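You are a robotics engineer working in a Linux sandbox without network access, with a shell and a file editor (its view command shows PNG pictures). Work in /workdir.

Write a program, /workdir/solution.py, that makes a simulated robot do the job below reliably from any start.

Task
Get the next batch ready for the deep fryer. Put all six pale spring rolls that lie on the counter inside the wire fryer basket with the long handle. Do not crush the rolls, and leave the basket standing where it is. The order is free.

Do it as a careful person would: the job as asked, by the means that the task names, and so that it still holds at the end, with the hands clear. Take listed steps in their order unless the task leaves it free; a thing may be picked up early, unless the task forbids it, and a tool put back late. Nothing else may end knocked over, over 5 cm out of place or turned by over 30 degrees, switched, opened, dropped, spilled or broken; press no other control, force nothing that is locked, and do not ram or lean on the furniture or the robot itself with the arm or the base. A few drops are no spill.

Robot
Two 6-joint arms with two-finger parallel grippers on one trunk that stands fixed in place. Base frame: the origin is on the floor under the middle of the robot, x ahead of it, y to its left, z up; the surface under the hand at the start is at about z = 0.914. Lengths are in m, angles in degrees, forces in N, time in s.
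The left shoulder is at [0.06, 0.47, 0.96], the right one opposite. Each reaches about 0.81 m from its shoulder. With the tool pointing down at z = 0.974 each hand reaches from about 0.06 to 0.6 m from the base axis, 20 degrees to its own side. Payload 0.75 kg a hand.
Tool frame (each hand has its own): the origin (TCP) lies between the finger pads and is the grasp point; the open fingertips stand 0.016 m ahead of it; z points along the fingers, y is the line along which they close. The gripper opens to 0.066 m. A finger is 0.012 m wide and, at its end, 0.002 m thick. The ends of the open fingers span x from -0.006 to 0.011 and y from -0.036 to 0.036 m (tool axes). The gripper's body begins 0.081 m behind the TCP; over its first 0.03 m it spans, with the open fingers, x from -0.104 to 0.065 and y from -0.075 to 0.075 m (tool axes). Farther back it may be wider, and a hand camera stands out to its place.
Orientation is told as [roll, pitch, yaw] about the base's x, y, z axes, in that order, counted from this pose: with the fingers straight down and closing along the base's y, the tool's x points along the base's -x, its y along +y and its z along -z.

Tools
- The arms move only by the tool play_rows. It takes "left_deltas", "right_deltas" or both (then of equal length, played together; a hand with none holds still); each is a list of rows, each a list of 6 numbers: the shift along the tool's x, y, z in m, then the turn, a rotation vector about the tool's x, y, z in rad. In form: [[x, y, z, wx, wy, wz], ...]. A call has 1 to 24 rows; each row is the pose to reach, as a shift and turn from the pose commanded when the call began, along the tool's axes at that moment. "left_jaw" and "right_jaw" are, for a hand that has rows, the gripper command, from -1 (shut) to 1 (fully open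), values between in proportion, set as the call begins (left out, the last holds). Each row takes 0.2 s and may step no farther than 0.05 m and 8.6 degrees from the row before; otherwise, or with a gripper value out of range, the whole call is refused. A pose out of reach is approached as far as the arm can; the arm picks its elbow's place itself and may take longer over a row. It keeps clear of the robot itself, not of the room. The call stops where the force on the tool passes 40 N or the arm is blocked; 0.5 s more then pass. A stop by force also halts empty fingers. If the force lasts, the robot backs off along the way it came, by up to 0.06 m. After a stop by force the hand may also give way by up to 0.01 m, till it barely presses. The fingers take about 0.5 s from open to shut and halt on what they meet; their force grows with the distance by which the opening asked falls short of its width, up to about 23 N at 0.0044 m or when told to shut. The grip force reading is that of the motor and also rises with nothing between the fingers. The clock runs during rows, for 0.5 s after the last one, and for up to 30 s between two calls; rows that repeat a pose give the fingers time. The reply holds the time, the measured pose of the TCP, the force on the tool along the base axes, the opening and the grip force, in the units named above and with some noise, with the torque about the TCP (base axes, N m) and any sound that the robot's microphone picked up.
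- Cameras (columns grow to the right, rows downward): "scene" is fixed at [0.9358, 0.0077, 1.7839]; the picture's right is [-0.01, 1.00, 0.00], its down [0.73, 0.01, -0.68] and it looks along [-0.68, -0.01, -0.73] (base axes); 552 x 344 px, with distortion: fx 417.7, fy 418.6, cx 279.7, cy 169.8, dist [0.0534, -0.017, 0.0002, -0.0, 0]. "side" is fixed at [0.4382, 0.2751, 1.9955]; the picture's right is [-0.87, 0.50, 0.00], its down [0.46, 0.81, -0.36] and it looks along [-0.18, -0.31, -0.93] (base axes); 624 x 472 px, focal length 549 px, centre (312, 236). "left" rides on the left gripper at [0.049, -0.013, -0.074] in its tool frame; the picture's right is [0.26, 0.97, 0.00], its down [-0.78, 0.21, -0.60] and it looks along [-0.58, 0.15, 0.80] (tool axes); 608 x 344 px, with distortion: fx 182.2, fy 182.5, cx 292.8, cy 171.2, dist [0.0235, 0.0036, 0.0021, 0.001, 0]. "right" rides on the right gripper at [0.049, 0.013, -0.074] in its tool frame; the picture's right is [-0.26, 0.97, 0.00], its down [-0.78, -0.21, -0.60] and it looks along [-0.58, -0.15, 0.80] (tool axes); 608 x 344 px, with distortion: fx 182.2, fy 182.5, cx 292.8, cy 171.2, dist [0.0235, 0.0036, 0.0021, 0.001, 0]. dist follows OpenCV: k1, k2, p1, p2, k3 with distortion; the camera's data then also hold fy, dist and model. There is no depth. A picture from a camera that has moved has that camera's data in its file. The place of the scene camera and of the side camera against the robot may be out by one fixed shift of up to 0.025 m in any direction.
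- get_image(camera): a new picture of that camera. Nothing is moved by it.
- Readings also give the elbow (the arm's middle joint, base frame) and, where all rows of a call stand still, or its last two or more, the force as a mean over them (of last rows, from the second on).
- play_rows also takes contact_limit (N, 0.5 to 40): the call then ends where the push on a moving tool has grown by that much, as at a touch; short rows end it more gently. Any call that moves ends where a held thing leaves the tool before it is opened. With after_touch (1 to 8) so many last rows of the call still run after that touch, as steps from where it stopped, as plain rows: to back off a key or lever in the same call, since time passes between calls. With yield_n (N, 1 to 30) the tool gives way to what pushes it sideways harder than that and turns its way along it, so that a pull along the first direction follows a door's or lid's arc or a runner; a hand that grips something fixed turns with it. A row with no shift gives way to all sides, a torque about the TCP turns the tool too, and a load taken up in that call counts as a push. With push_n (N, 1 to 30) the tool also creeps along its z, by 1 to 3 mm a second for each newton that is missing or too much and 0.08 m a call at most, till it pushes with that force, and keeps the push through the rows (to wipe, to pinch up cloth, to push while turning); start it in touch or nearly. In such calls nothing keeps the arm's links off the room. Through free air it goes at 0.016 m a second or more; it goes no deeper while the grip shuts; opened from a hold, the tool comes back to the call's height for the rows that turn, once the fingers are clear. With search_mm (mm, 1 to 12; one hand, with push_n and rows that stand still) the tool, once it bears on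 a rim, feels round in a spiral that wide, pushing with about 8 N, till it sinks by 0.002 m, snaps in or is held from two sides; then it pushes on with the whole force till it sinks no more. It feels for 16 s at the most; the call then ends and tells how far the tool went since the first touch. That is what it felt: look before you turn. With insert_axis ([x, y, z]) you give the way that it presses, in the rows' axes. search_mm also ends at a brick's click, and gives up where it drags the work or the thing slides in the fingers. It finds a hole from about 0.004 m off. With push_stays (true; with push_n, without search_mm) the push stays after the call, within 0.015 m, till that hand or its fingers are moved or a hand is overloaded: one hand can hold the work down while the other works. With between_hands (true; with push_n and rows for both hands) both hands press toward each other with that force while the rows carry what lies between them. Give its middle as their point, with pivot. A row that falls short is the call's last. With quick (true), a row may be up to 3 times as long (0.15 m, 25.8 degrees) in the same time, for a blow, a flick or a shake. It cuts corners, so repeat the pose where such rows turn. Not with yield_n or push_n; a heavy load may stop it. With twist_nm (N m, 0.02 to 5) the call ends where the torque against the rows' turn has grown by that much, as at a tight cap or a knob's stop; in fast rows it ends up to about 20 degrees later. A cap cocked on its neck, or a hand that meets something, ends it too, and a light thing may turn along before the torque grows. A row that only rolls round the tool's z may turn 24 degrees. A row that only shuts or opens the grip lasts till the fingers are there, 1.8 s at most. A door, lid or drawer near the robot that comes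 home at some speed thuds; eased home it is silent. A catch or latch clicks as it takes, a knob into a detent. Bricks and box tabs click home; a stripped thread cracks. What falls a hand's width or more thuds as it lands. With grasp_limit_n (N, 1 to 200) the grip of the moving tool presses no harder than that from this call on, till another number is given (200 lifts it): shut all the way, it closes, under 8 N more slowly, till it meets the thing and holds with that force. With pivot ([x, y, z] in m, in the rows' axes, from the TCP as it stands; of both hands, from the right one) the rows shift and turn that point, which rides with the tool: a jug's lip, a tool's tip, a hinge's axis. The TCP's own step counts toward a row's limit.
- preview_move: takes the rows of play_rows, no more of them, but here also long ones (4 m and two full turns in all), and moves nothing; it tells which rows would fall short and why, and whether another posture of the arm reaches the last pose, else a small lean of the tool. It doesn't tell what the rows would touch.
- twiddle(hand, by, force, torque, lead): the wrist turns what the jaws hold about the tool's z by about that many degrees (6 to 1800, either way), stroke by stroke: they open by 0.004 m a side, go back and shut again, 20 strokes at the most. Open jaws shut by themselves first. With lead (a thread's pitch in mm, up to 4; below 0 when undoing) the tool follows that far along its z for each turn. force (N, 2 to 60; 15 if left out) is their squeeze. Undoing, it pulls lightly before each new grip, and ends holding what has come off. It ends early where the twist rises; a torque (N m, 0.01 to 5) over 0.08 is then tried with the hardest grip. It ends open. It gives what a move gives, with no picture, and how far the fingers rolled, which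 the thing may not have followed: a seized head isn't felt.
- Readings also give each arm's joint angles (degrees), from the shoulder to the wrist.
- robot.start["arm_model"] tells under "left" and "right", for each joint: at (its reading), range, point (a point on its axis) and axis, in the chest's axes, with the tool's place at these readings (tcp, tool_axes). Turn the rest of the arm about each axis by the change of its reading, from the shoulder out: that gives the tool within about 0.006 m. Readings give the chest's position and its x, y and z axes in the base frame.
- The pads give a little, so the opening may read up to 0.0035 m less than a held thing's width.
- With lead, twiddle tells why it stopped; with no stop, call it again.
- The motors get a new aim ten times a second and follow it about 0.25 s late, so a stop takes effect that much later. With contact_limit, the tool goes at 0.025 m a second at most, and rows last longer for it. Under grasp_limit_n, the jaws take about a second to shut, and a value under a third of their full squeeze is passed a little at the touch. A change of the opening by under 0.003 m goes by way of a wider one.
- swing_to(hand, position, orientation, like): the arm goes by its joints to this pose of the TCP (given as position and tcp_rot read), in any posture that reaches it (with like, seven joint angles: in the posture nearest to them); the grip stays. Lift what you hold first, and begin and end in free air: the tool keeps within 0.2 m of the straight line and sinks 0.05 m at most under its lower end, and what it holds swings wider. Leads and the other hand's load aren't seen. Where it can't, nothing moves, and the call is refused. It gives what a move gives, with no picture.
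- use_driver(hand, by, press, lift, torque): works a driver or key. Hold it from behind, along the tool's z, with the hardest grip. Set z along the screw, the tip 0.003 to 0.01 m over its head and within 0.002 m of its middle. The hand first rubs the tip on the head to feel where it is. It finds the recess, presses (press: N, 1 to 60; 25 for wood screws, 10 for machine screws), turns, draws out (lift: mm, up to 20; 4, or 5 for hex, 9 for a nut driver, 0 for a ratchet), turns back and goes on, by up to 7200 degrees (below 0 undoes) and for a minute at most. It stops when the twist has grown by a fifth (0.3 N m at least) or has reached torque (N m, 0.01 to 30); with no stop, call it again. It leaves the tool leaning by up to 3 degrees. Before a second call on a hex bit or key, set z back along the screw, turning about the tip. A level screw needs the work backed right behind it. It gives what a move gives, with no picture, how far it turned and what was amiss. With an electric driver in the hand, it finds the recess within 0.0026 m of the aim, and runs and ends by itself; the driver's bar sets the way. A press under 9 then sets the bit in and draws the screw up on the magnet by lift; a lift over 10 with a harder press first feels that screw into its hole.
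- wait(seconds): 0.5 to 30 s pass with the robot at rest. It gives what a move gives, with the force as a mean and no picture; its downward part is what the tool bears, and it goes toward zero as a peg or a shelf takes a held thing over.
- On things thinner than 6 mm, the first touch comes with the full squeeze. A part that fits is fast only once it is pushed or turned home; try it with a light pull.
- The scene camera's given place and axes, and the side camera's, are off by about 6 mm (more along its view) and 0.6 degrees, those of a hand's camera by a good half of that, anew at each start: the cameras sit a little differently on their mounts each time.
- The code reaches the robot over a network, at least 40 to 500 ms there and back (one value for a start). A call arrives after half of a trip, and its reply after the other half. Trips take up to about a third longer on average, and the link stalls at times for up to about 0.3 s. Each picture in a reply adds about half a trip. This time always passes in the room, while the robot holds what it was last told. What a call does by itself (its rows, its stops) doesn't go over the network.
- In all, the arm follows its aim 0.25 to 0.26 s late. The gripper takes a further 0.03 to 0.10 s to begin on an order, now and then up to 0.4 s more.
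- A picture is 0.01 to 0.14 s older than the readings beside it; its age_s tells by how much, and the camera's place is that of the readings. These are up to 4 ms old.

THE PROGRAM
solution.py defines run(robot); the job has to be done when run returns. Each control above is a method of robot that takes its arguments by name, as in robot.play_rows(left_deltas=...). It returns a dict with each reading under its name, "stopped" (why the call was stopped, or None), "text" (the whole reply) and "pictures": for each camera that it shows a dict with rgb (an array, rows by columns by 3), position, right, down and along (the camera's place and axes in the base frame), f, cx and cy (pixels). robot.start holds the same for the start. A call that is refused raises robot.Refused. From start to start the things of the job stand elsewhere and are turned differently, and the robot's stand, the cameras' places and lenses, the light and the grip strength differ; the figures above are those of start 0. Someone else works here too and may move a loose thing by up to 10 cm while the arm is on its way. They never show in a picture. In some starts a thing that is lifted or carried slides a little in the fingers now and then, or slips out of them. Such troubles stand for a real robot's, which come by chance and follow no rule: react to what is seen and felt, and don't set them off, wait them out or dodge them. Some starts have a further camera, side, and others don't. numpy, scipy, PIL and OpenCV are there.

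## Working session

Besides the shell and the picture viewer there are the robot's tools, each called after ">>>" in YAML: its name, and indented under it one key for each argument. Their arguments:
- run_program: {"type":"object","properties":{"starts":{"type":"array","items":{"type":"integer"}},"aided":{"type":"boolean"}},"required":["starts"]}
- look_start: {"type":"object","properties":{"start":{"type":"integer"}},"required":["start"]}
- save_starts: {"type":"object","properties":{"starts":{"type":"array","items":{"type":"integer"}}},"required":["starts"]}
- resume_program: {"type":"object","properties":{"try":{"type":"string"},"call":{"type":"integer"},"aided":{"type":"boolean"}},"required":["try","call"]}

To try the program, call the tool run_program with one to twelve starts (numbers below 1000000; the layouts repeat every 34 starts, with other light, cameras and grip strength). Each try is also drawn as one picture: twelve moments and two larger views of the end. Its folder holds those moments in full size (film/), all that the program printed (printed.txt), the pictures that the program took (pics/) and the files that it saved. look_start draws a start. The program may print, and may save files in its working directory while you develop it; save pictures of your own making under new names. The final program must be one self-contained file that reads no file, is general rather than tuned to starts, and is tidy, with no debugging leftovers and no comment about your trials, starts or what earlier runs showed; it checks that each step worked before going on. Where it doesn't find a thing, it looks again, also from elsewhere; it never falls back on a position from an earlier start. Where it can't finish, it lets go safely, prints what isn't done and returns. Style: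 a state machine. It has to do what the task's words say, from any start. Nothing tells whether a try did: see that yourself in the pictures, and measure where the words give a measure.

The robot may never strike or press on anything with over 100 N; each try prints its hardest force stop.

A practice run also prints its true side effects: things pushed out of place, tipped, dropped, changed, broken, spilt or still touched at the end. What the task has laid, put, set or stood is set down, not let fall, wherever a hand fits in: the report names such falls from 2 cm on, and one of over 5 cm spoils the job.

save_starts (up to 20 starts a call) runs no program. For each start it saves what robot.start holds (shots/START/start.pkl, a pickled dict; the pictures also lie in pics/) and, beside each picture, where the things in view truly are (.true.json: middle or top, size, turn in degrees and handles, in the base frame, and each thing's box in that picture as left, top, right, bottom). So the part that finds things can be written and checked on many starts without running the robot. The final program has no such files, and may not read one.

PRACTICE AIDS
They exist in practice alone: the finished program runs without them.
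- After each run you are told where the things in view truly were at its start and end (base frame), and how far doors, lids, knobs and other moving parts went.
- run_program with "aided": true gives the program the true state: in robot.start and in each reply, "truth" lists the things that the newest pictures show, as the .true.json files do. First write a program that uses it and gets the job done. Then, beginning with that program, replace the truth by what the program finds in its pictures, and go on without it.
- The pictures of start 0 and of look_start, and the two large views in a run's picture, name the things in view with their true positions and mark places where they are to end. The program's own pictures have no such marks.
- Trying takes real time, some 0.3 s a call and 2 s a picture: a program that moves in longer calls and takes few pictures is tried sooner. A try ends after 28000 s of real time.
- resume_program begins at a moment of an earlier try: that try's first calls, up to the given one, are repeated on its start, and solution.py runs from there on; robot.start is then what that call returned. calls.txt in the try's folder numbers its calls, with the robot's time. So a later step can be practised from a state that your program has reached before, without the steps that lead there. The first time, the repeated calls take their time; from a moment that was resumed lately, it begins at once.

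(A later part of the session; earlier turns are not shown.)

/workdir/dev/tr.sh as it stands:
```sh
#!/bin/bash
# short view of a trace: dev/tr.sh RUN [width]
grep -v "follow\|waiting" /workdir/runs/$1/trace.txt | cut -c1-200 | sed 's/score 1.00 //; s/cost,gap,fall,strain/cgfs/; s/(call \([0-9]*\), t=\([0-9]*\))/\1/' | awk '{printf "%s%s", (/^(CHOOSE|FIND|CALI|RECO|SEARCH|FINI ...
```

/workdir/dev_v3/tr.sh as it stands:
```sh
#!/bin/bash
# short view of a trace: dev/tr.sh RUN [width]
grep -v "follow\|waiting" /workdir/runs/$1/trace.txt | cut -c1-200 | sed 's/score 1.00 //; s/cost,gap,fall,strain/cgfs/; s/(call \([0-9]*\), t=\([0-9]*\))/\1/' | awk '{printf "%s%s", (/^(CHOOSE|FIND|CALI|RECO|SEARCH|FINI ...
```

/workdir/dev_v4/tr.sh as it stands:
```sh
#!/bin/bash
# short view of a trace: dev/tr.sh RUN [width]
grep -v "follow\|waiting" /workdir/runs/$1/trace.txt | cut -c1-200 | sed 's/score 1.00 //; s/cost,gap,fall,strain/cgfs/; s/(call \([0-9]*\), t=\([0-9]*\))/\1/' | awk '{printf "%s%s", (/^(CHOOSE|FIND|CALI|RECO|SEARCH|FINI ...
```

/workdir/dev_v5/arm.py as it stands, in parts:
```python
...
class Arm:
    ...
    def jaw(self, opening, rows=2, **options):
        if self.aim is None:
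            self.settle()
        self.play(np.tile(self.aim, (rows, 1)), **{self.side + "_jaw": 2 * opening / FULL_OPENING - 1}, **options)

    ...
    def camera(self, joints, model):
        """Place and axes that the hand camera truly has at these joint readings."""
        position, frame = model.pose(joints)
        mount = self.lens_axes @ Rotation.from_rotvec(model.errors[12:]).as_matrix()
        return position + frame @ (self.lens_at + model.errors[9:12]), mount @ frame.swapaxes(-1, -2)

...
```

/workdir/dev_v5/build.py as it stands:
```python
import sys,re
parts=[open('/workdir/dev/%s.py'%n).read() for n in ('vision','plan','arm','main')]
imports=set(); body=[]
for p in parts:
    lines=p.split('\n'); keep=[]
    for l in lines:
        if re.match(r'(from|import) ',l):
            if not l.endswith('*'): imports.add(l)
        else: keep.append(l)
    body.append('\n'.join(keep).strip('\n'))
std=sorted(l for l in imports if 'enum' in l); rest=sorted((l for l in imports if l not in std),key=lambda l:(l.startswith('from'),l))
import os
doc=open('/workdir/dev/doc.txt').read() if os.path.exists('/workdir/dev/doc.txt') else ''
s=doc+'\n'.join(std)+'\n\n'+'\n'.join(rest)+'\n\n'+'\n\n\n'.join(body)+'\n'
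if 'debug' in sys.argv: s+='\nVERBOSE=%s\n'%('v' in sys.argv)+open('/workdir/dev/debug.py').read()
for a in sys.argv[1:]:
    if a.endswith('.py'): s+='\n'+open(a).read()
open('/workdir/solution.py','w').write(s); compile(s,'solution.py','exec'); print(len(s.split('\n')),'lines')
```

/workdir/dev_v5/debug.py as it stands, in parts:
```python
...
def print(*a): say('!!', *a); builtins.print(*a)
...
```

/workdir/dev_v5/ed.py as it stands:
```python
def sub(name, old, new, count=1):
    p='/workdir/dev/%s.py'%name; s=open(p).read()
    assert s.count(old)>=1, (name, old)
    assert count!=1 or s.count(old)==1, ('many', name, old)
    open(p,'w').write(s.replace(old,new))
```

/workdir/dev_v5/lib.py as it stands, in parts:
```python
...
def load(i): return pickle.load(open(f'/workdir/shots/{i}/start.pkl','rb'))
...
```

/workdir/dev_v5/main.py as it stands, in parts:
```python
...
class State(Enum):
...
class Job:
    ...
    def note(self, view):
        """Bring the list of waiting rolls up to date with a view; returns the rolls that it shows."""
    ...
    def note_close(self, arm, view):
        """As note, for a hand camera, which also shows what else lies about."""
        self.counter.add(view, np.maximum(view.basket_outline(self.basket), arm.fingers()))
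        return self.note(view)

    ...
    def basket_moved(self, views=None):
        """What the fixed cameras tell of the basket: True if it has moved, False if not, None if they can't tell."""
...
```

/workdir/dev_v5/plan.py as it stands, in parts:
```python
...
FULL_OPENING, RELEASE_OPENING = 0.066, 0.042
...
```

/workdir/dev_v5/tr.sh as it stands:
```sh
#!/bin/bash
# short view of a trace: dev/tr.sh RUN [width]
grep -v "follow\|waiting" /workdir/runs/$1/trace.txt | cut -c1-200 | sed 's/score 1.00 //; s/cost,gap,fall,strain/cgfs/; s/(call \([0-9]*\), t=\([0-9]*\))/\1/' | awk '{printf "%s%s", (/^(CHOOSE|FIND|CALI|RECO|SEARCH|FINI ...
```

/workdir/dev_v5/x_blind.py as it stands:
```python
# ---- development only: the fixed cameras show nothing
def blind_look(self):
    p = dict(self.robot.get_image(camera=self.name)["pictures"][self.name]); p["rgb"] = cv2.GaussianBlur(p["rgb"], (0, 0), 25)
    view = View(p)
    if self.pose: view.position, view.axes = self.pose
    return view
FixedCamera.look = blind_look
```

```bash
cd /workdir && cat > /tmp/e1.py <<'E'
import sys; sys.path.insert(0,'/workdir/dev')
from ed import sub
sub('main','MAX_DETOURS = 160,','MAX_DETOURS = 200,')
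sub('main','''    CALIBRATE = auto()
    CHOOSE = auto()''','''    CALIBRATE = auto()
    LOOK = auto()
    CHOOSE = auto()''')
sub('main','''            self.note_close(arm, sighting.view)
        return State.CHOOSE

    def choose(self):
        """Pick the next roll and plan its way."""
        views = {camera: camera.look() for camera in self.cameras}
        if self.basket_moved(views):
            return State.INSPECT
        for view in views.values():
            self.note(view)
        plans = []
''','''            self.note_close(arm, sighting.view)
        return State.LOOK

    def look(self):
        """See with the fixed cameras whether the basket is still in its place, and where rolls lie now."""
        views = {camera: camera.look() for camera in self.cameras}
        if self.basket_moved(views):
            return State.INSPECT
        for view in views.values():
            self.note(view)
        return State.CHOOSE

    def choose(self):
        """Pick the next roll and plan its way."""
        plans = []
''')
sub('main','''                return State.INSPECT if self.basket_moved() else State.GRASP
        self.setbacks.append(plan.roll)
        return State.CHOOSE
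''','''                return State.INSPECT if self.basket_moved() else State.GRASP
        self.setbacks.append(plan.roll)
        return State.LOOK
''')
sub('main','''        arm.jaw(FULL_OPENING)
        self.setbacks.append(plan.roll)
        return State.CHOOSE
''','''        arm.jaw(FULL_OPENING)
        self.setbacks.append(plan.roll)
        return State.LOOK
''')
sub('main','return State.CHOOSE if self.calibrated else State.FIND_BASKET','return State.LOOK if self.calibrated else State.FIND_BASKET')
sub('main','''                self.note_close(arm, view)
                return State.CHOOSE
''','''                self.note_close(arm, view)
                return State.LOOK
''')
E
python3 /tmp/e1.py && cat > dev/doc.txt <<'E'
"""Put the six spring rolls from the counter into the fryer basket.

The job is a state machine (class Job):

    FIND_BASKET -> CALIBRATE -> LOOK -> CHOOSE -> APPROACH -> GRASP -> CARRY -> SET_DOWN -> INSPECT -> LOOK -> ...
    CHOOSE -> SEARCH -> FINISH   when no roll is left in sight
    GRASP -> LAY_ASIDE           when only the other arm reaches the basket well
    any state -> RECOVER         when a move is stopped or a roll slips out

The basket's wire frame serves as the target by which the cameras and the arms are calibrated.
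Lengths are in metres and angles in degrees.
"""

E
grep -n "State.CHOOSE\|State.LOOK" dev/main.py; sed -i 's/(CHOOSE|FIND/(LOOK|FIND/' dev/tr.sh; python3 dev/build.py debug dev/x_blind.py
```

```text
252:        return State.LOOK
261:        return State.CHOOSE
274:            return State.CHOOSE
290:        return State.CHOOSE if self.candidates() else State.FINISH
310:                return State.CHOOSE
316:        return State.LOOK
343:        return State.LOOK
422:        return State.LOOK if self.calibrated else State.FIND_BASKET
441:                return State.LOOK
1661 lines
```

>>> run_program:
  starts: [330916,430925,496671,918328]
  aided: true

```text
start 330916: the program ran to its end; ended at 760 s after 367 calls; force stops 0; side effects: none; picture: runs/023_start330916/film.png
truly, at the start (base frame, m): spring roll middle [0.564, -0.172, 0.926], turned -21.0 degrees; fryer basket top [0.49, 0.0, 0.918], turned 90.0 degrees; spring roll middle [0.47, -0.23, 0.925], turned -90.0 degrees; spring roll middle [0.395, -0.248, 0.926], turned -71.0 degrees; spring roll middle [0.57, 0.156, 0.926], turned 164.0 degrees; spring roll middle [0.47, 0.21, 0.926], turned -90.0 degrees; spring roll middle [0.363, 0.201, 0.927], turned 100.0 degrees; tea towel middle [0.449, 0.41, 0.917], its own corners [[0.354, 0.272, 0.915], [0.36, 0.271, 0.917], [0.36, 0.281, 0.918], [0.357, 0.283, 0.919]], 26% lying open; trivet middle [0.49, 0.72, 0.923], turned -90.0 degrees; raw chicken nugget middle [0.65, -0.47, 0.933], turned -89.0 degrees; kitchen scale tare button middle [0.619, 0.275, 0.933], slid to -0.0 (shut 0.0, open 0.002)
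truly, at the end (base frame, m): spring roll middle [0.44, 0.018, 0.93], turned 63.0 degrees; fryer basket top [0.49, 0.0, 0.918], turned 90.0 degrees; spring roll middle [0.509, 0.031, 0.943], turned -74.0 degrees; spring roll middle [0.536, 0.011, 0.93], turned -94.0 degrees; spring roll middle [0.554, -0.012, 0.953], turned 100.0 degrees; spring roll middle [0.566, -0.012, 0.931], turned 83.0 degrees; spring roll middle [0.485, -0.026, 0.931], turned 76.0 degrees; tea towel middle [0.449, 0.41, 0.917], its own corners [[0.354, 0.272, 0.915], [0.36, 0.271, 0.917], [0.36, 0.281, 0.918], [0.357, 0.283, 0.919]], 26% lying open; trivet middle [0.49, 0.72, 0.923], turned -90.0 degrees; raw chicken nugget middle [0.65, -0.47, 0.933], turned -89.0 degrees; kitchen scale tare button middle [0.619, 0.275, 0.933], slid to -0.0 (shut 0.0, open 0.002)
truly, parts that move: kitchen scale tare button slides from 0 (shut) to 2 (open) mm: -0 at the start, -0 to -0 on the way, -0 at the end; right cupboard door turns from 0 (shut) to 108 (open) degrees: 0 at the start, 0 to 0 on the way, 0 at the end; left cupboard door turns from 0 (shut) to 108 (open) degrees: 0 at the start, 0 to 0 on the way, 0 at the end
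Done: 6 rolls are in the basket.

start 430925: the program ran to its end; ended at 946 s after 519 calls; force stops 0; side effects: none; picture: runs/023_start430925/film.png
truly, at the start (base frame, m): spring roll middle [0.326, -0.141, 0.926], turned 166.0 degrees; fryer basket top [0.469, 0.006, 0.918], turned 90.0 degrees; spring roll middle [0.499, -0.157, 0.925], turned -42.0 degrees; spring roll middle [0.256, -0.275, 0.926], turned -120.0 degrees; spring roll middle [0.471, 0.176, 0.926], turned -64.0 degrees; spring roll middle [0.382, 0.158, 0.926], turned -88.0 degrees; spring roll middle [0.269, 0.232, 0.927], turned 11.0 degrees; tea towel middle [0.349, 0.41, 0.917], its own corners [[0.254, 0.272, 0.915], [0.26, 0.271, 0.917], [0.26, 0.281, 0.918], [0.257, 0.283, 0.919]], 26% lying open; raw chicken nugget middle [0.55, -0.47, 0.933], turned -89.0 degrees; trivet middle [0.39, 0.72, 0.923], turned -90.0 degrees; raw chicken nugget middle [0.592, -0.504, 0.933], turned -93.0 degrees; raw chicken nugget middle [0.592, -0.436, 0.933], turned 94.0 degrees; kitchen scale tare button middle [0.519, 0.275, 0.933], slid to -0.0 (shut 0.0, open 0.002); dinner plate middle [0.615, -0.47, 0.926], turned -90.0 degrees; raw chicken nugget middle [0.641, -0.505, 0.932], turned 87.0 degrees; kitchen scale middle [0.605, 0.33, 0.923], turned -90.0 degrees
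truly, at the end (base frame, m): spring roll middle [0.539, 0.021, 0.93], turned -108.0 degrees; fryer basket top [0.469, 0.006, 0.918], turned 90.0 degrees; spring roll middle [0.49, 0.005, 0.955], turned 83.0 degrees; spring roll middle [0.492, 0.016, 0.93], turned -86.0 degrees; spring roll middle [0.517, 0.019, 0.942], turned -93.0 degrees; spring roll middle [0.432, -0.014, 0.93], turned -86.0 degrees; spring roll middle [0.462, 0.004, 0.931], turned 94.0 degrees; tea towel middle [0.349, 0.41, 0.917], its own corners [[0.254, 0.272, 0.915], [0.26, 0.271, 0.917], [0.26, 0.281, 0.918], [0.257, 0.283, 0.919]], 26% lying open; raw chicken nugget middle [0.55, -0.47, 0.933], turned -89.0 degrees; trivet middle [0.39, 0.72, 0.923], turned -90.0 degrees; kitchen scale tare button middle [0.519, 0.275, 0.933], slid to -0.0 (shut 0.0, open 0.002); raw chicken nugget middle [0.592, -0.504, 0.933], turned -93.0 degrees; raw chicken nugget middle [0.592, -0.436, 0.933], turned 94.0 degrees; dinner plate middle [0.615, -0.47, 0.926], turned -90.0 degrees; kitchen scale middle [0.605, 0.33, 0.923], turned -90.0 degrees; raw chicken nugget middle [0.641, -0.505, 0.932], turned 87.0 degrees
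truly, parts that move: kitchen scale tare button slides from 0 (shut) to 2 (open) mm: -0 at the start, -0 to -0 on the way, -0 at the end; tomato ketchup bottle flip lid turns from 0 (shut) to 150 (open) degrees: -0 at the start, -0 to -0 on the way, -0 at the end
Done: 6 rolls are in the basket.

start 496671: the program ran to its end; ended at 895 s after 423 calls; force stops 1, the hardest at 40 N; side effects: none; picture: runs/023_start496671/film.png
truly, at the start (base frame, m): spring roll middle [0.53, -0.27, 0.926], turned 76.0 degrees; fryer basket top [0.49, 0.1, 0.918], turned 90.0 degrees; spring roll middle [0.525, -0.081, 0.925], turned -172.0 degrees; spring roll middle [0.397, -0.161, 0.926], turned -58.0 degrees; spring roll middle [0.661, 0.29, 0.926], turned 175.0 degrees; spring roll middle [0.511, 0.245, 0.926], turned -31.0 degrees; spring roll middle [0.407, 0.254, 0.927], turned 81.0 degrees; tea towel middle [0.449, 0.51, 0.917], its own corners [[0.354, 0.372, 0.915], [0.36, 0.371, 0.917], [0.36, 0.381, 0.918], [0.357, 0.383, 0.919]], 26% lying open; kitchen scale tare button middle [0.619, 0.375, 0.933], slid to -0.0 (shut 0.0, open 0.002); raw chicken nugget middle [0.65, -0.37, 0.933], turned -89.0 degrees
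truly, at the end (base frame, m): spring roll middle [0.567, 0.109, 0.954], turned -90.0 degrees; fryer basket top [0.49, 0.1, 0.918], turned 90.0 degrees; spring roll middle [0.44, 0.088, 0.929], turned -109.0 degrees; spring roll middle [0.586, 0.095, 0.932], turned -89.0 degrees; spring roll middle [0.489, 0.089, 0.93], turned 92.0 degrees; spring roll middle [0.556, 0.089, 0.932], turned -91.0 degrees; spring roll middle [0.524, 0.097, 0.931], turned 89.0 degrees; tea towel middle [0.449, 0.51, 0.917], its own corners [[0.354, 0.372, 0.915], [0.36, 0.371, 0.917], [0.36, 0.381, 0.918], [0.357, 0.383, 0.919]], 26% lying open; kitchen scale tare button middle [0.619, 0.375, 0.933], slid to -0.0 (shut 0.0, open 0.002); raw chicken nugget middle [0.65, -0.37, 0.933], turned -89.0 degrees
truly, parts that move: kitchen scale tare button slides from 0 (shut) to 2 (open) mm: -0 at the start, -0 to -0 on the way, -0 at the end; left cupboard door turns from 0 (shut) to 108 (open) degrees: 0 at the start, 0 to 0 on the way, 0 at the end; right cupboard door turns from 0 (shut) to 108 (open) degrees: 0 at the start, 0 to 0 on the way, 0 at the end
LAY_ASIDE was cut short: stopped in row 4 (left hand): the force on the tool passed its limit at 40 N (the readings are from after the stop); the commanded pose is now the measured one
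Done: 6 rolls are in the basket.

start 918328: the program ran to its end; ended at 980 s after 511 calls; force stops 0; side effects: none; picture: runs/023_start918328/film.png
truly, at the start (base frame, m): spring roll middle [0.482, -0.153, 0.926], turned 168.0 degrees; fryer basket top [0.345, 0.016, 0.918], turned 88.0 degrees; spring roll middle [0.4, -0.24, 0.925], turned 173.0 degrees; spring roll middle [0.28, -0.295, 0.926], turned 156.0 degrees; spring roll middle [0.452, 0.178, 0.926], turned 21.0 degrees; spring roll middle [0.37, 0.21, 0.926], turned -90.0 degrees; spring roll middle [0.286, 0.232, 0.927], turned 169.0 degrees; tea towel middle [0.349, 0.41, 0.917], its own corners [[0.254, 0.272, 0.915], [0.26, 0.271, 0.917], [0.26, 0.281, 0.918], [0.257, 0.283, 0.919]], 26% lying open; raw chicken nugget middle [0.55, -0.47, 0.933], turned -89.0 degrees; trivet middle [0.39, 0.72, 0.923], turned -90.0 degrees; kitchen scale tare button middle [0.519, 0.275, 0.933], slid to -0.0 (shut 0.0, open 0.002); raw chicken nugget middle [0.592, -0.504, 0.933], turned -93.0 degrees; raw chicken nugget middle [0.592, -0.436, 0.933], turned 94.0 degrees; dinner plate middle [0.615, -0.47, 0.926], turned -90.0 degrees; kitchen scale middle [0.605, 0.33, 0.923], turned -90.0 degrees; raw chicken nugget middle [0.641, -0.505, 0.932], turned 87.0 degrees
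truly, at the end (base frame, m): spring roll middle [0.341, 0.011, 0.951], turned -92.0 degrees; fryer basket top [0.345, 0.016, 0.918], turned 88.0 degrees; spring roll middle [0.352, 0.026, 0.929], turned 88.0 degrees; spring roll middle [0.406, 0.019, 0.93], turned 87.0 degrees; spring roll middle [0.323, 0.011, 0.931], turned 87.0 degrees; spring roll middle [0.377, 0.019, 0.934], turned -93.0 degrees; spring roll middle [0.294, 0.01, 0.931], turned -94.0 degrees; tea towel middle [0.349, 0.41, 0.917], its own corners [[0.254, 0.272, 0.915], [0.26, 0.271, 0.917], [0.26, 0.281, 0.918], [0.257, 0.283, 0.919]], 26% lying open; raw chicken nugget middle [0.55, -0.47, 0.933], turned -89.0 degrees; trivet middle [0.39, 0.72, 0.923], turned -90.0 degrees; raw chicken nugget middle [0.592, -0.504, 0.933], turned -93.0 degrees; raw chicken nugget middle [0.592, -0.436, 0.933], turned 94.0 degrees; kitchen scale tare button middle [0.519, 0.275, 0.933], slid to -0.0 (shut 0.0, open 0.002); dinner plate middle [0.615, -0.47, 0.926], turned -90.0 degrees; raw chicken nugget middle [0.641, -0.505, 0.932], turned 87.0 degrees; raw chicken nugget middle [0.64, -0.436, 0.933], turned -87.0 degrees
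truly, parts that move: kitchen scale tare button slides from 0 (shut) to 2 (open) mm: -0 at the start, -0 to -0 on the way, -0 at the end
Done: 6 rolls are in the basket.
```

```bash
cd /workdir && dev/tr.sh 023_start496671 1100; python3 dev/t_sum.py runs/023*
```

```text
FIND_BASKET 0 | basket at [487. 97.] -2.0 [([0.49, 0.1], 0.0)]
CALIBRATE 5 | BASKET UNSURE [487. 97.] -2.0 [([0.49, 0.1], 0.0)] | basket at [493.4 100.9] 0.1 [([0.49, 0.1], 0.0)] | misfit [1.1 0.6 0.5 0.5 0.5 0.4 0.3 0.4 0.3 0.4] shares [0.05, 0.05] | left [ 0.8 0.2 0.1 0.1 -0.1 -0.9 -0.1 -2. 1.3 0.5 -0.1 2.6 -0. -0.3 0.1] | right [-1. 0.3 -0.1 1.9 -1.1 1.1 0.1 2. 3.2 6.8 0.7 -3.8 -0.3 -0.1 -0.2]
LOOK 35 | BASKET UNSURE [493.4 100.9] 0.1 [([0.49, 0.1], 0.0)] |CHOOSE 37 | plan left [410.3 253. ] [ 39.3 -6.8 -90. 5.1 14.4 3.4 12.7 -1.8] cost 12 |APPROACH 37 | sight 39 [408.3 251.5] 83 al 2 ac 2 z 1 yaw -2 tilt 0 | BASKET UNSURE [493.4 100.9] 0.1 [([0.49, 0.1], 0.0)] | way [ 1. 0. 62. 0. 12.7 -1.8] cost,gap [ 0.8 25.3] |GRASP 41 | sight 44 [408.4 251.4] 83 al 2 ac 2 z 1 yaw -2 tilt 0 | close 51 -> 0.0255 5.2 N |CARRY 53 | held 55 [ 3.8 6. 12.8] slid 0.0 w 0.0255 true [ 4.9 -4. 3.5] | BASKET UNSURE [493.4 100.9] 0.1 [([0.49, 0.1], 0.0)] |INSPECT 57 |CARRY 59 | held 61 [ 3.8 6. 12.8] slid 0.0 w 0.0255 true [ 4.2 -3.9 4. ] | BASKET UNSURE [493.4 100.9] 0.1 [([0.49, 0.1], 0.0)] | place [ 37.1 -5.5 -90. 6.1 13.9 4. 12.8 0. ] cgfs [12.5 18.1 8.8 0. ] |SET_DOWN 63 |INSPECT 71 | laid 6/1 true inside 1
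LOOK 73 | BASKET UNSURE [493.4 100.9] 0.1 [([0.49, 0.1], 0.0)] |CHOOSE 75
SEARCH 75 |CHOOSE 80 | plan left [ 401.9 -164.4] [ 56. -20. -54. 16.6 17.8 3. 40.1 18.2] cost 41 |APPROACH 80 | sight 82 [ 403.7 -160.8] 124 al 4 ac 6 z 0 yaw -2 tilt 0 | BASKET UNSURE [493.4 100.9] 0.1 [([0.49, 0.1], 0.0)] | way [ 1. 0. 62. 0. 40.1 18.2] cost,gap [11.8 16.9] |GRASP 84 | sight 87 [ 402.1 -160.1] 123 al 2 ac 5 z 0 yaw -1 tilt 0 | close 90 -> 0.0245 4.8 N |CARRY 92 | held 95 [-9.5 19.4 40.4] slid 0.0 w 0.0243 true [-12.4 -4.7 18.4] | BASKET UNSURE [493.4 100.9] 0.1 [([0.49, 0.1], 0.0)] |INSPECT 97 | laid 6/1 true inside 2 |CARRY 99 | held 101 [-9.5 19.4 40.4] slid 0.0 w 0.0243 true [-12.4 -3.6 18.1] | BASKET UNSURE [493.4 100.9] 0.1 [([0.49, 0.1], 0.0)] | place [ 56.1 -20. -53.9 14. 15.7 3. 40.4 0. ] cgfs [27.6 19.6 13.2 0. ] |SET_DOWN 103 |INSPECT 111 | laid 2/1 7/2 true inside 2
LOOK 113 | BASKET UNSURE [493.4 100.9] 0.1 [([0.49, 0.1], 0.0)] |CHOOSE 115
SEARCH 115 |CHOOSE 122 | plan left [663.5 291.1] [ -7.6 -11.4 -89.4 7.6 4.5 3. 25. -9.1] cost 22 |APPROACH 122 | sight 124 [661.5 292.6] -5 al -0 ac -3 z 0 yaw 0 tilt 2 | BASKET UNSURE [493.4 100.9] 0.1 [([0.49, 0.1], 0.0)] | way [ 0. 0. 62. 0. 25. -9.1] cost,gap [ 3.4 31.2] |GRASP 126 | sight 129 [661.5 292.6] -5 al -0 ac -3 z 0 yaw 0 tilt 2 | close 132 -> 0.0222 5.9 N |CARRY 134 | held 137 [13. 1.8 25.7] slid 0.0 w 0.0222 true [11.7 -4.6 3. ] | BASKET UNSURE [493.4 100.9] 0.1 [([0.49, 0.1], 0.0)] |INSPECT 139 | laid 2/1 7/2 true inside 2 |CARRY 141 | held 143 [13. 1.8 25.7] slid 0.0 w 0.0222 true [12. -4.5 3. ] | BASKET UNSURE [493.4 100.9] 0.1 [([0.49, 0.1], 0.0)] | place [ -7.5 -10.7 -89.8 6.9 3.3 3. 25.7 0. ] cgfs [18. 18. 8.5 0. ] |SET_DOWN 145 |INSPECT 153 | laid 2/1 5/3 4/0 true inside 3
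LOOK 155 | BASKET UNSURE [493.4 100.9] 0.1 [([0.49, 0.1], 0.0)] |CHOOSE 157
SEARCH 157 |CHOOSE 164 | plan left [513.4 245.4] [ 44.8 -18.9 -63.3 5.8 35.1 5.2 30.3 18. ] cost 44 |APPROACH 164 | sight 166 [511.3 246. ] 149 al -0 ac 1 z 0 yaw -0 tilt 0 | BASKET UNSURE [493.4 100.9] 0.1 [([0.49, 0.1], 0.0)] | way [ 1. 0. 62. 0. 30.3 18. ] cost,gap [9.4 7.8] |GRASP 168 | sight 171 [509.9 245.8] 148 al -1 ac 0 z 0 yaw 1 tilt 0 | close 174 -> 0.0251 6.5 N |CARRY 176 | held 178 [-11. 15.3 30.9] slid 0.0 w 0.0251 true [-12.9 -4.4 14.8] | BASKET UNSURE [493.4 100.9] 0.1 [([0.49, 0.1], 0.0)] |INSPECT 180 | laid 2/1 5/3 4/0 true inside 4 |CARRY 182 | held 184 [-11. 15.3 30.9] slid 0.0 w 0.0251 true [-12.4 -4.5 15.5] | BASKET UNSURE [493.4 100.9] 0.1 [([0.49, 0.1], 0.0)] | place [ 37.9 -16.5 -60.1 5. 21.2 3. 30.9 0. ] cgfs [27.4 18.1 6.4 0. ] |SET_DOWN 186 |INSPECT 194 | laid 4/1 4/2 3/0 7/-22 true inside 4
LOOK 196 | BASKET UNSURE [493.4 100.9] 0.1 [([0.49, 0.1], 0.0)] |CHOOSE 198
SEARCH 198 |CHOOSE 205 | plan right [ 533.3 -264.9] RELAY [355. -85.] 90.0 (0, 0) cost 38 |APPROACH 206 | sight 208 [ 530.6 -273.9] 75 al 4 ac 2 z 0 yaw 1 tilt 0 | BASKET UNSURE [493.4 100.9] 0.1 [([0.49, 0.1], 0.0)] | way [ 1. 0. 62. 0. 0. 0.] cost,gap [ 0.6 227.7] |GRASP 210 | sight 213 [ 530.6 -273.9] 75 al 4 ac 2 z 0 yaw 1 tilt 0 | close 216 -> 0.0230 4.1 N |LAY_ASIDE 218 | held 220 [ 2.8 5. -0.1] slid 0.0 w 0.0228 true [ 3.9 -1.3 4. ]
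LOOK 227 | BASKET UNSURE [493.4 100.9] 0.1 [([0.49, 0.1], 0.0)] |CHOOSE 229
SEARCH 229 |CHOOSE 234 | plan left [360.4 -86.8] [ 66.7 15.2 77.9 20. -30.4 3. 25. -0.1] cost 32 |APPROACH 234 | sight 236 [361.5 -87.2] 90 al 4 ac 6 z 0 yaw 1 tilt 1 | BASKET UNSURE [493.4 100.9] 0.1 [([0.49, 0.1], 0.0)] | way [ 1. 0. 62. 0. 25. -0.1] cost,gap [ 3.3 18.8] |GRASP 238 | sight 241 [361.5 -87.2] 90 al 4 ac 6 z 0 yaw 1 tilt 1 | close 244 -> 0.0222 5.3 N |CARRY 246 | held 249 [ 5.3 7.1 25.4] slid 0.0 w 0.0222 true [6.9 3.5 1.3] | BASKET UNSURE [493.4 100.9] 0.1 [([0.49, 0.1], 0.0)] |INSPECT 251 | laid 4/1 4/2 3/0 7/-22 true inside 4 |CARRY 253 | held 255 [ 5.3 7.1 25.4] slid 0.0 w 0.0222 true [7. 3.6 1.2] | BASKET UNSURE [493.4 100.9] 0.1 [([0.49, 0.1], 0.0)] | place [ 66.5 14.1 87.5 18.1 -35.2 3.1 25.4 0. ] cgfs [26.4 17.4 11.2 0. ] |SET_DOWN 257 |INSPECT 265 | laid 8/1 5/2 4/0 14/-22 9/-15 true inside 5
LOOK 267 | BASKET UNSURE [493.4 100.9] 0.1 [([0.49, 0.1], 0.0)] |CHOOSE 269
SEARCH 269 |CHOOSE 283 | plan right [529.7 -81.9] RELAY [370. -85.] 90.0 (30, 0) cost 47 |APPROACH 283 | sight 285 [525.7 -81.8] 8 al -1 ac 1 z -1 yaw 0 tilt 1 | BASKET UNSURE [493.4 100.9] 0.1 [([0.49, 0.1], 0.0)] | way [ 0. 0. 62. 0. 30. 0.] cost,gap [ 5. 20.3] |GRASP 287 | sight 290 [523.7 -81.7] 8 al 1 ac 1 z -1 yaw 0 tilt 1 | close 293 -> 0.0230 5.1 N |LAY_ASIDE 295 | held 297 [ 4.7 5.5 30.3] slid 0.0 w 0.0230 true [3.1 2.4 7.7]
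LOOK 304 | BASKET UNSURE [493.4 100.9] 0.1 [([0.49, 0.1], 0.0)] |CHOOSE 306
SEARCH 306 |CHOOSE 311 | plan left [375.2 -87.3] [-50.1 -13.8 -92.7 2.1 -24.7 11. 30. -17.9] cost 42 |APPROACH 311 | sight 313 [376.3 -84.2] 91 al 2 ac 6 z -1 yaw -1 tilt 0 | BASKET UNSURE [493.4 100.9] 0.1 [([0.49, 0.1], 0.0)] | way [ 1. 0. 50. -4. 30. -17.9] cost,gap [10. 12.3] |GRASP 315 | sight 319 [375.7 -83.1] 90 al 1 ac 6 z -1 yaw -0 tilt 0 | close 322 -> 0.0243 4.6 N |CARRY 324 | held 326 [20.9 -0.8 27.2] slid 4.0 w 0.0243 true [19. -3.3 -0.5] | BASKET UNSURE [493.4 100.9] 0.1 [([0.49, 0.1], 0.0)] |INSPECT 328 | laid 8/1 5/2 4/0 14/-22 9/-15 true inside 6 |LAY_ASIDE 334 | held 336 [20.2 2.3 20.6] slid 9.0 w 0.0241 true [22.2 -5. -0.6] | call 337 stopped: stopped in row 4 (left hand): the force on the tool passed its limit at 40 N (the readings are from after the stop); the commanded pose is now the measured one [] |!! LAY_ASIDE was cut short: stopped in row 4 (left hand): the force on the tool passed its limit at 40 N (the readings are from after the stop); the commanded pose is now the measured one
RECOVER 337 | held 340 [19.2 4.7 14.9] slid 7.5 w 0.0241 true [21.6 -6.8 -0.7] |INSPECT 340 | laid 8/1 5/2 4/0 14/-22 9/-15 true inside 6 |LAY_ASIDE 346 | held 348 [19.2 4.7 14.9] slid 0.0 w 0.0241 true [22.1 -6.2 -1.8]
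FIND_BASKET 355 | basket at [493.5 100.9] -0.7 [([0.49, 0.1], 0.0)]
CALIBRATE 360 | BASKET UNSURE [493.5 100.9] -0.7 [([0.49, 0.1], 0.0)] | basket at [494.4 100.9] 0.2 [([0.49, 0.1], 0.0)] | misfit [0.7 0.4 0.5 0.7 0.6 0.6 0.5 0.6 0.4 0.4] shares [0.05, 0.05] | left [ 0.7 0.2 -0.2 0.4 0.2 -1. -0.3 -2.8 0.5 0.2 -0.7 3. 0.3 -0.3 0.2] | right [-1.1 0.2 -0.2 2. -0.9 1.1 0.3 2.8 4. 6.5 0.3 -3.6 -0.3 -0.2 -0.2]
LOOK 385 | BASKET UNSURE [494.4 100.9] 0.2 [([0.49, 0.1], 0.0)] |CHOOSE 387 | plan left [375.7 -83.1] [ -46.6 -15.8 -105.2 -4. -16.1 4.7 30. -18.4] cost 38 |APPROACH 387 | sight 389 [384.4 -79.1] 94 al 3 ac 6 z -1 yaw -1 tilt 1 | BASKET UNSURE [494.4 100.9] 0.2 [([0.49, 0.1], 0.0)] | way [ 1. 0. 50. -4. 30. -18.4] cost,gap [11.4 7.6] |GRASP 391 | sight 395 [383.3 -79.3] 92 al 3 ac 5 z -1 yaw 1 tilt 1 | close 398 -> 0.0241 4.8 N |CARRY 400 | held 402 [19.2 -1.5 28.9] slid 2.1 w 0.0241 true [18.6 -3.9 -1.9] | BASKET UNSURE [494.4 100.9] 0.2 [([0.49, 0.1], 0.0)] |INSPECT 404 | laid 9/1 6/2 5/0 15/-22 8/-15 true inside 6 |CARRY 406 | held 408 [19.2 -1.5 28.9] slid 0.0 w 0.0241 true [18.1 -3.4 -2.2] | BASKET UNSURE [494.4 100.9] 0.2 [([0.49, 0.1], 0.0)] | place [ -47.1 -14.3 -105.9 -5.3 -15.7 3.1 28.9 0. ] cgfs [26.4 18.1 7.3 0. ] |SET_DOWN 410 |INSPECT 418 | laid 7/1 6/2 5/-6 11/-23 21/-20 7/-1 true inside 6
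LOOK 420 | BASKET UNSURE [494.4 100.9] 0.2 [([0.49, 0.1], 0.0)] |CHOOSE 422
SEARCH 422
FINISH 423 |!! Done: 6 rolls are in the basket. |real 1781 s, cpu 217 s

023_start330916  ap7 gr7 ca13 la1 se8 re0 fb2 none0 bk30 sight [6 3 2] slid [7, 2] xy3 z-4..4 F22 w23-26 N5.4 laid 21 cost45 gap12 fall15 mis [1.1, 0.7] ['[0.05, 0.05]', '[0.05, 0.05]']
023_start430925  ap9 gr9 ca15 la3 se10 re0 fb4 none0 bk38 sight [5 4 2] slid [3, 3, 2, 7] xy2 z-3..3 F29 w24-27 N8.8 laid 5 cost37 gap13 fall12 mis [0.7, 0.9, 1.0, 0.8] ['[0.05, 0.05]', '[0.05, 0.05]', '[0.05, 0.05]', '[0.05, 0.05]']
023_start496671  ap9 gr9 ca13 la4 se8 re1 fb2 none0 bk34 sight [4 6 2] slid [4, 9, 8, 2] xy2 z-3..4 F33 w22-26 N6.5 laid 21 cost28 gap17 fall13 mis [1.1, 0.7] ['[0.05, 0.05]', '[0.05, 0.05]']
023_start918328  ap8 gr8 ca14 la2 se9 re0 fb4 none0 bk34 sight [8 4 2] slid [] xy2 z-3..5 F23 w22-27 N8.5 laid 8 cost32 gap18 fall11 mis [1.3, 0.9, 0.9, 0.9] ['[0.05, 0.05]', '[0.05, 0.05]', '[0.05, 0.05]', '[0.05, 0.05]']
```

```bash
cd /workdir && cat dev/show.py; python3 - <<'E'
import pickle, numpy as np
np.set_printoptions(precision=3,suppress=True,linewidth=200)
D=pickle.load(open('runs/023_start496671/log.pkl','rb'))
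for m in D['moves']:
    if 331<=m['n']<=347:
        r=m['reply']; k=m['kw']
        print(m['n'],m['state'],m['name'],len(k.get('left_deltas',[])),np.array(k.get('left_deltas',[[0]*6]))[-1],r['left_position'],r['left_tcp_rot'],r['left_joint angles'],r['left_contact_force'],r['stopped'] and 'STOP')
E
```

```text
import sys; sys.path.insert(0,'dev')
from lib import *
L=pickle.load(open(sys.argv[1]+'/log.pkl','rb'))['log']
cols=int(sys.argv[2]); sel=sys.argv[3:]
ims=[]
for e in L:
    if str(e['n']) in sel or (e['state'] in sel and e['cam'] in ('left','right')) or e['state']+':'+e['cam'] in sel:
        im=e['pic']['rgb'][:,:,::-1].copy(); cv2.putText(im,'%d %s %s'%(e['n'],e['state'],e['cam']),(5,im.shape[0]-8),0,.55,(0,255,255)); ims.append(im)
cv2.imwrite('dev/c.png',tile(ims[:12],cols))
331 inspect play_rows 4 [-0.016  0.036 -0.034  0.071  0.165 -0.032] [0.4171, 0.1245, 1.1751] [-43.9, -15.5, -23.1] [28.4, 15.8, 0.0, 58.4, 42.3, 86.8, 3.9] [-19.7, 8.0, -15.1] None
333 inspect play_rows 4 [-0.033  0.054  0.012 -0.289 -0.065 -0.195] [0.4697, 0.1363, 1.14] [-30.5, -11.7, -11.8] [29.9, 23.2, 0.0, 48.1, 25.3, 88.0, 18.6] [-22.2, 13.8, -16.3] None
335 lay_aside play_rows 20 [ 0.087 -0.131  0.215  0.018  0.103  1.324] [0.3663, -0.0687, 1.0031] [1.1, -27.5, -92.3] [55.6, 41.5, 0.0, 41.7, 15.7, 74.1, -37.8] [-19.0, 26.9, -8.9] None
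337 lay_aside play_rows 11 [-0.007 -0.022 -0.004 -0.244  0.117  0.102] [0.3643, -0.0663, 1.0379] [3.7, -30.0, -93.5] [55.7, 38.3, 0.0, 41.8, 15.4, 73.9, -37.8] [-6.1, 7.9, -0.8] STOP
338 recover swing_to 0 [0 0 0 0 0 0] [0.3643, -0.0664, 1.031] [3.1, -29.4, -93.3] [55.7, 38.8, 0.0, 42.0, 15.4, 74.0, -37.8] [-9.7, 13.5, -3.4] None
339 recover play_rows 6 [-0.035 -0.005 -0.086 -0.082 -0.128  0.033] [0.3602, -0.0574, 1.0935] [7.5, -33.9, -95.0] [55.7, 32.9, 0.0, 41.9, 15.0, 73.9, -37.2] [1.0, -0.4, -9.5] None
341 inspect play_rows 10 [ 0.096  0.057 -0.119 -0.084  0.137 -1.105] [0.4142, 0.0885, 1.1499] [-21.9, -17.7, -25.7] [40.8, 21.2, 0.0, 47.6, 16.6, 88.6, 14.6] [20.3, -19.9, 12.3] None
343 inspect play_rows 8 [-0.041  0.029 -0.029  0.121 -0.38  -0.686] [0.4604, 0.1083, 1.1773] [-42.3, -14.4, 20.7] [38.0, 10.7, 0.0, 64.4, 12.6, 62.3, 51.5] [19.3, -16.6, 13.5] None
345 inspect play_rows 4 [ 0.021  0.017  0.053 -0.142 -0.071  0.01 ] [0.4571, 0.0901, 1.1462] [-37.4, -19.2, 24.2] [44.1, 12.4, 0.0, 66.8, -1.1, 59.4, 61.9] [3.3, -1.2, 8.8] None
347 lay_aside play_rows 19 [ 0.219 -0.036  0.12  -0.138  0.209  2.002] [0.3312, -0.077, 0.9973] [28.4, -12.3, -98.2] [69.8, 37.3, 0.0, 51.5, -20.8, 68.2, -21.5] [-8.4, 26.2, -7.7] None
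```

```bash
cd /workdir && python3 dev/show.py runs/023_start496671 3 326 330 332 334 336 340 342 344 346
```

```text
(no output)
```

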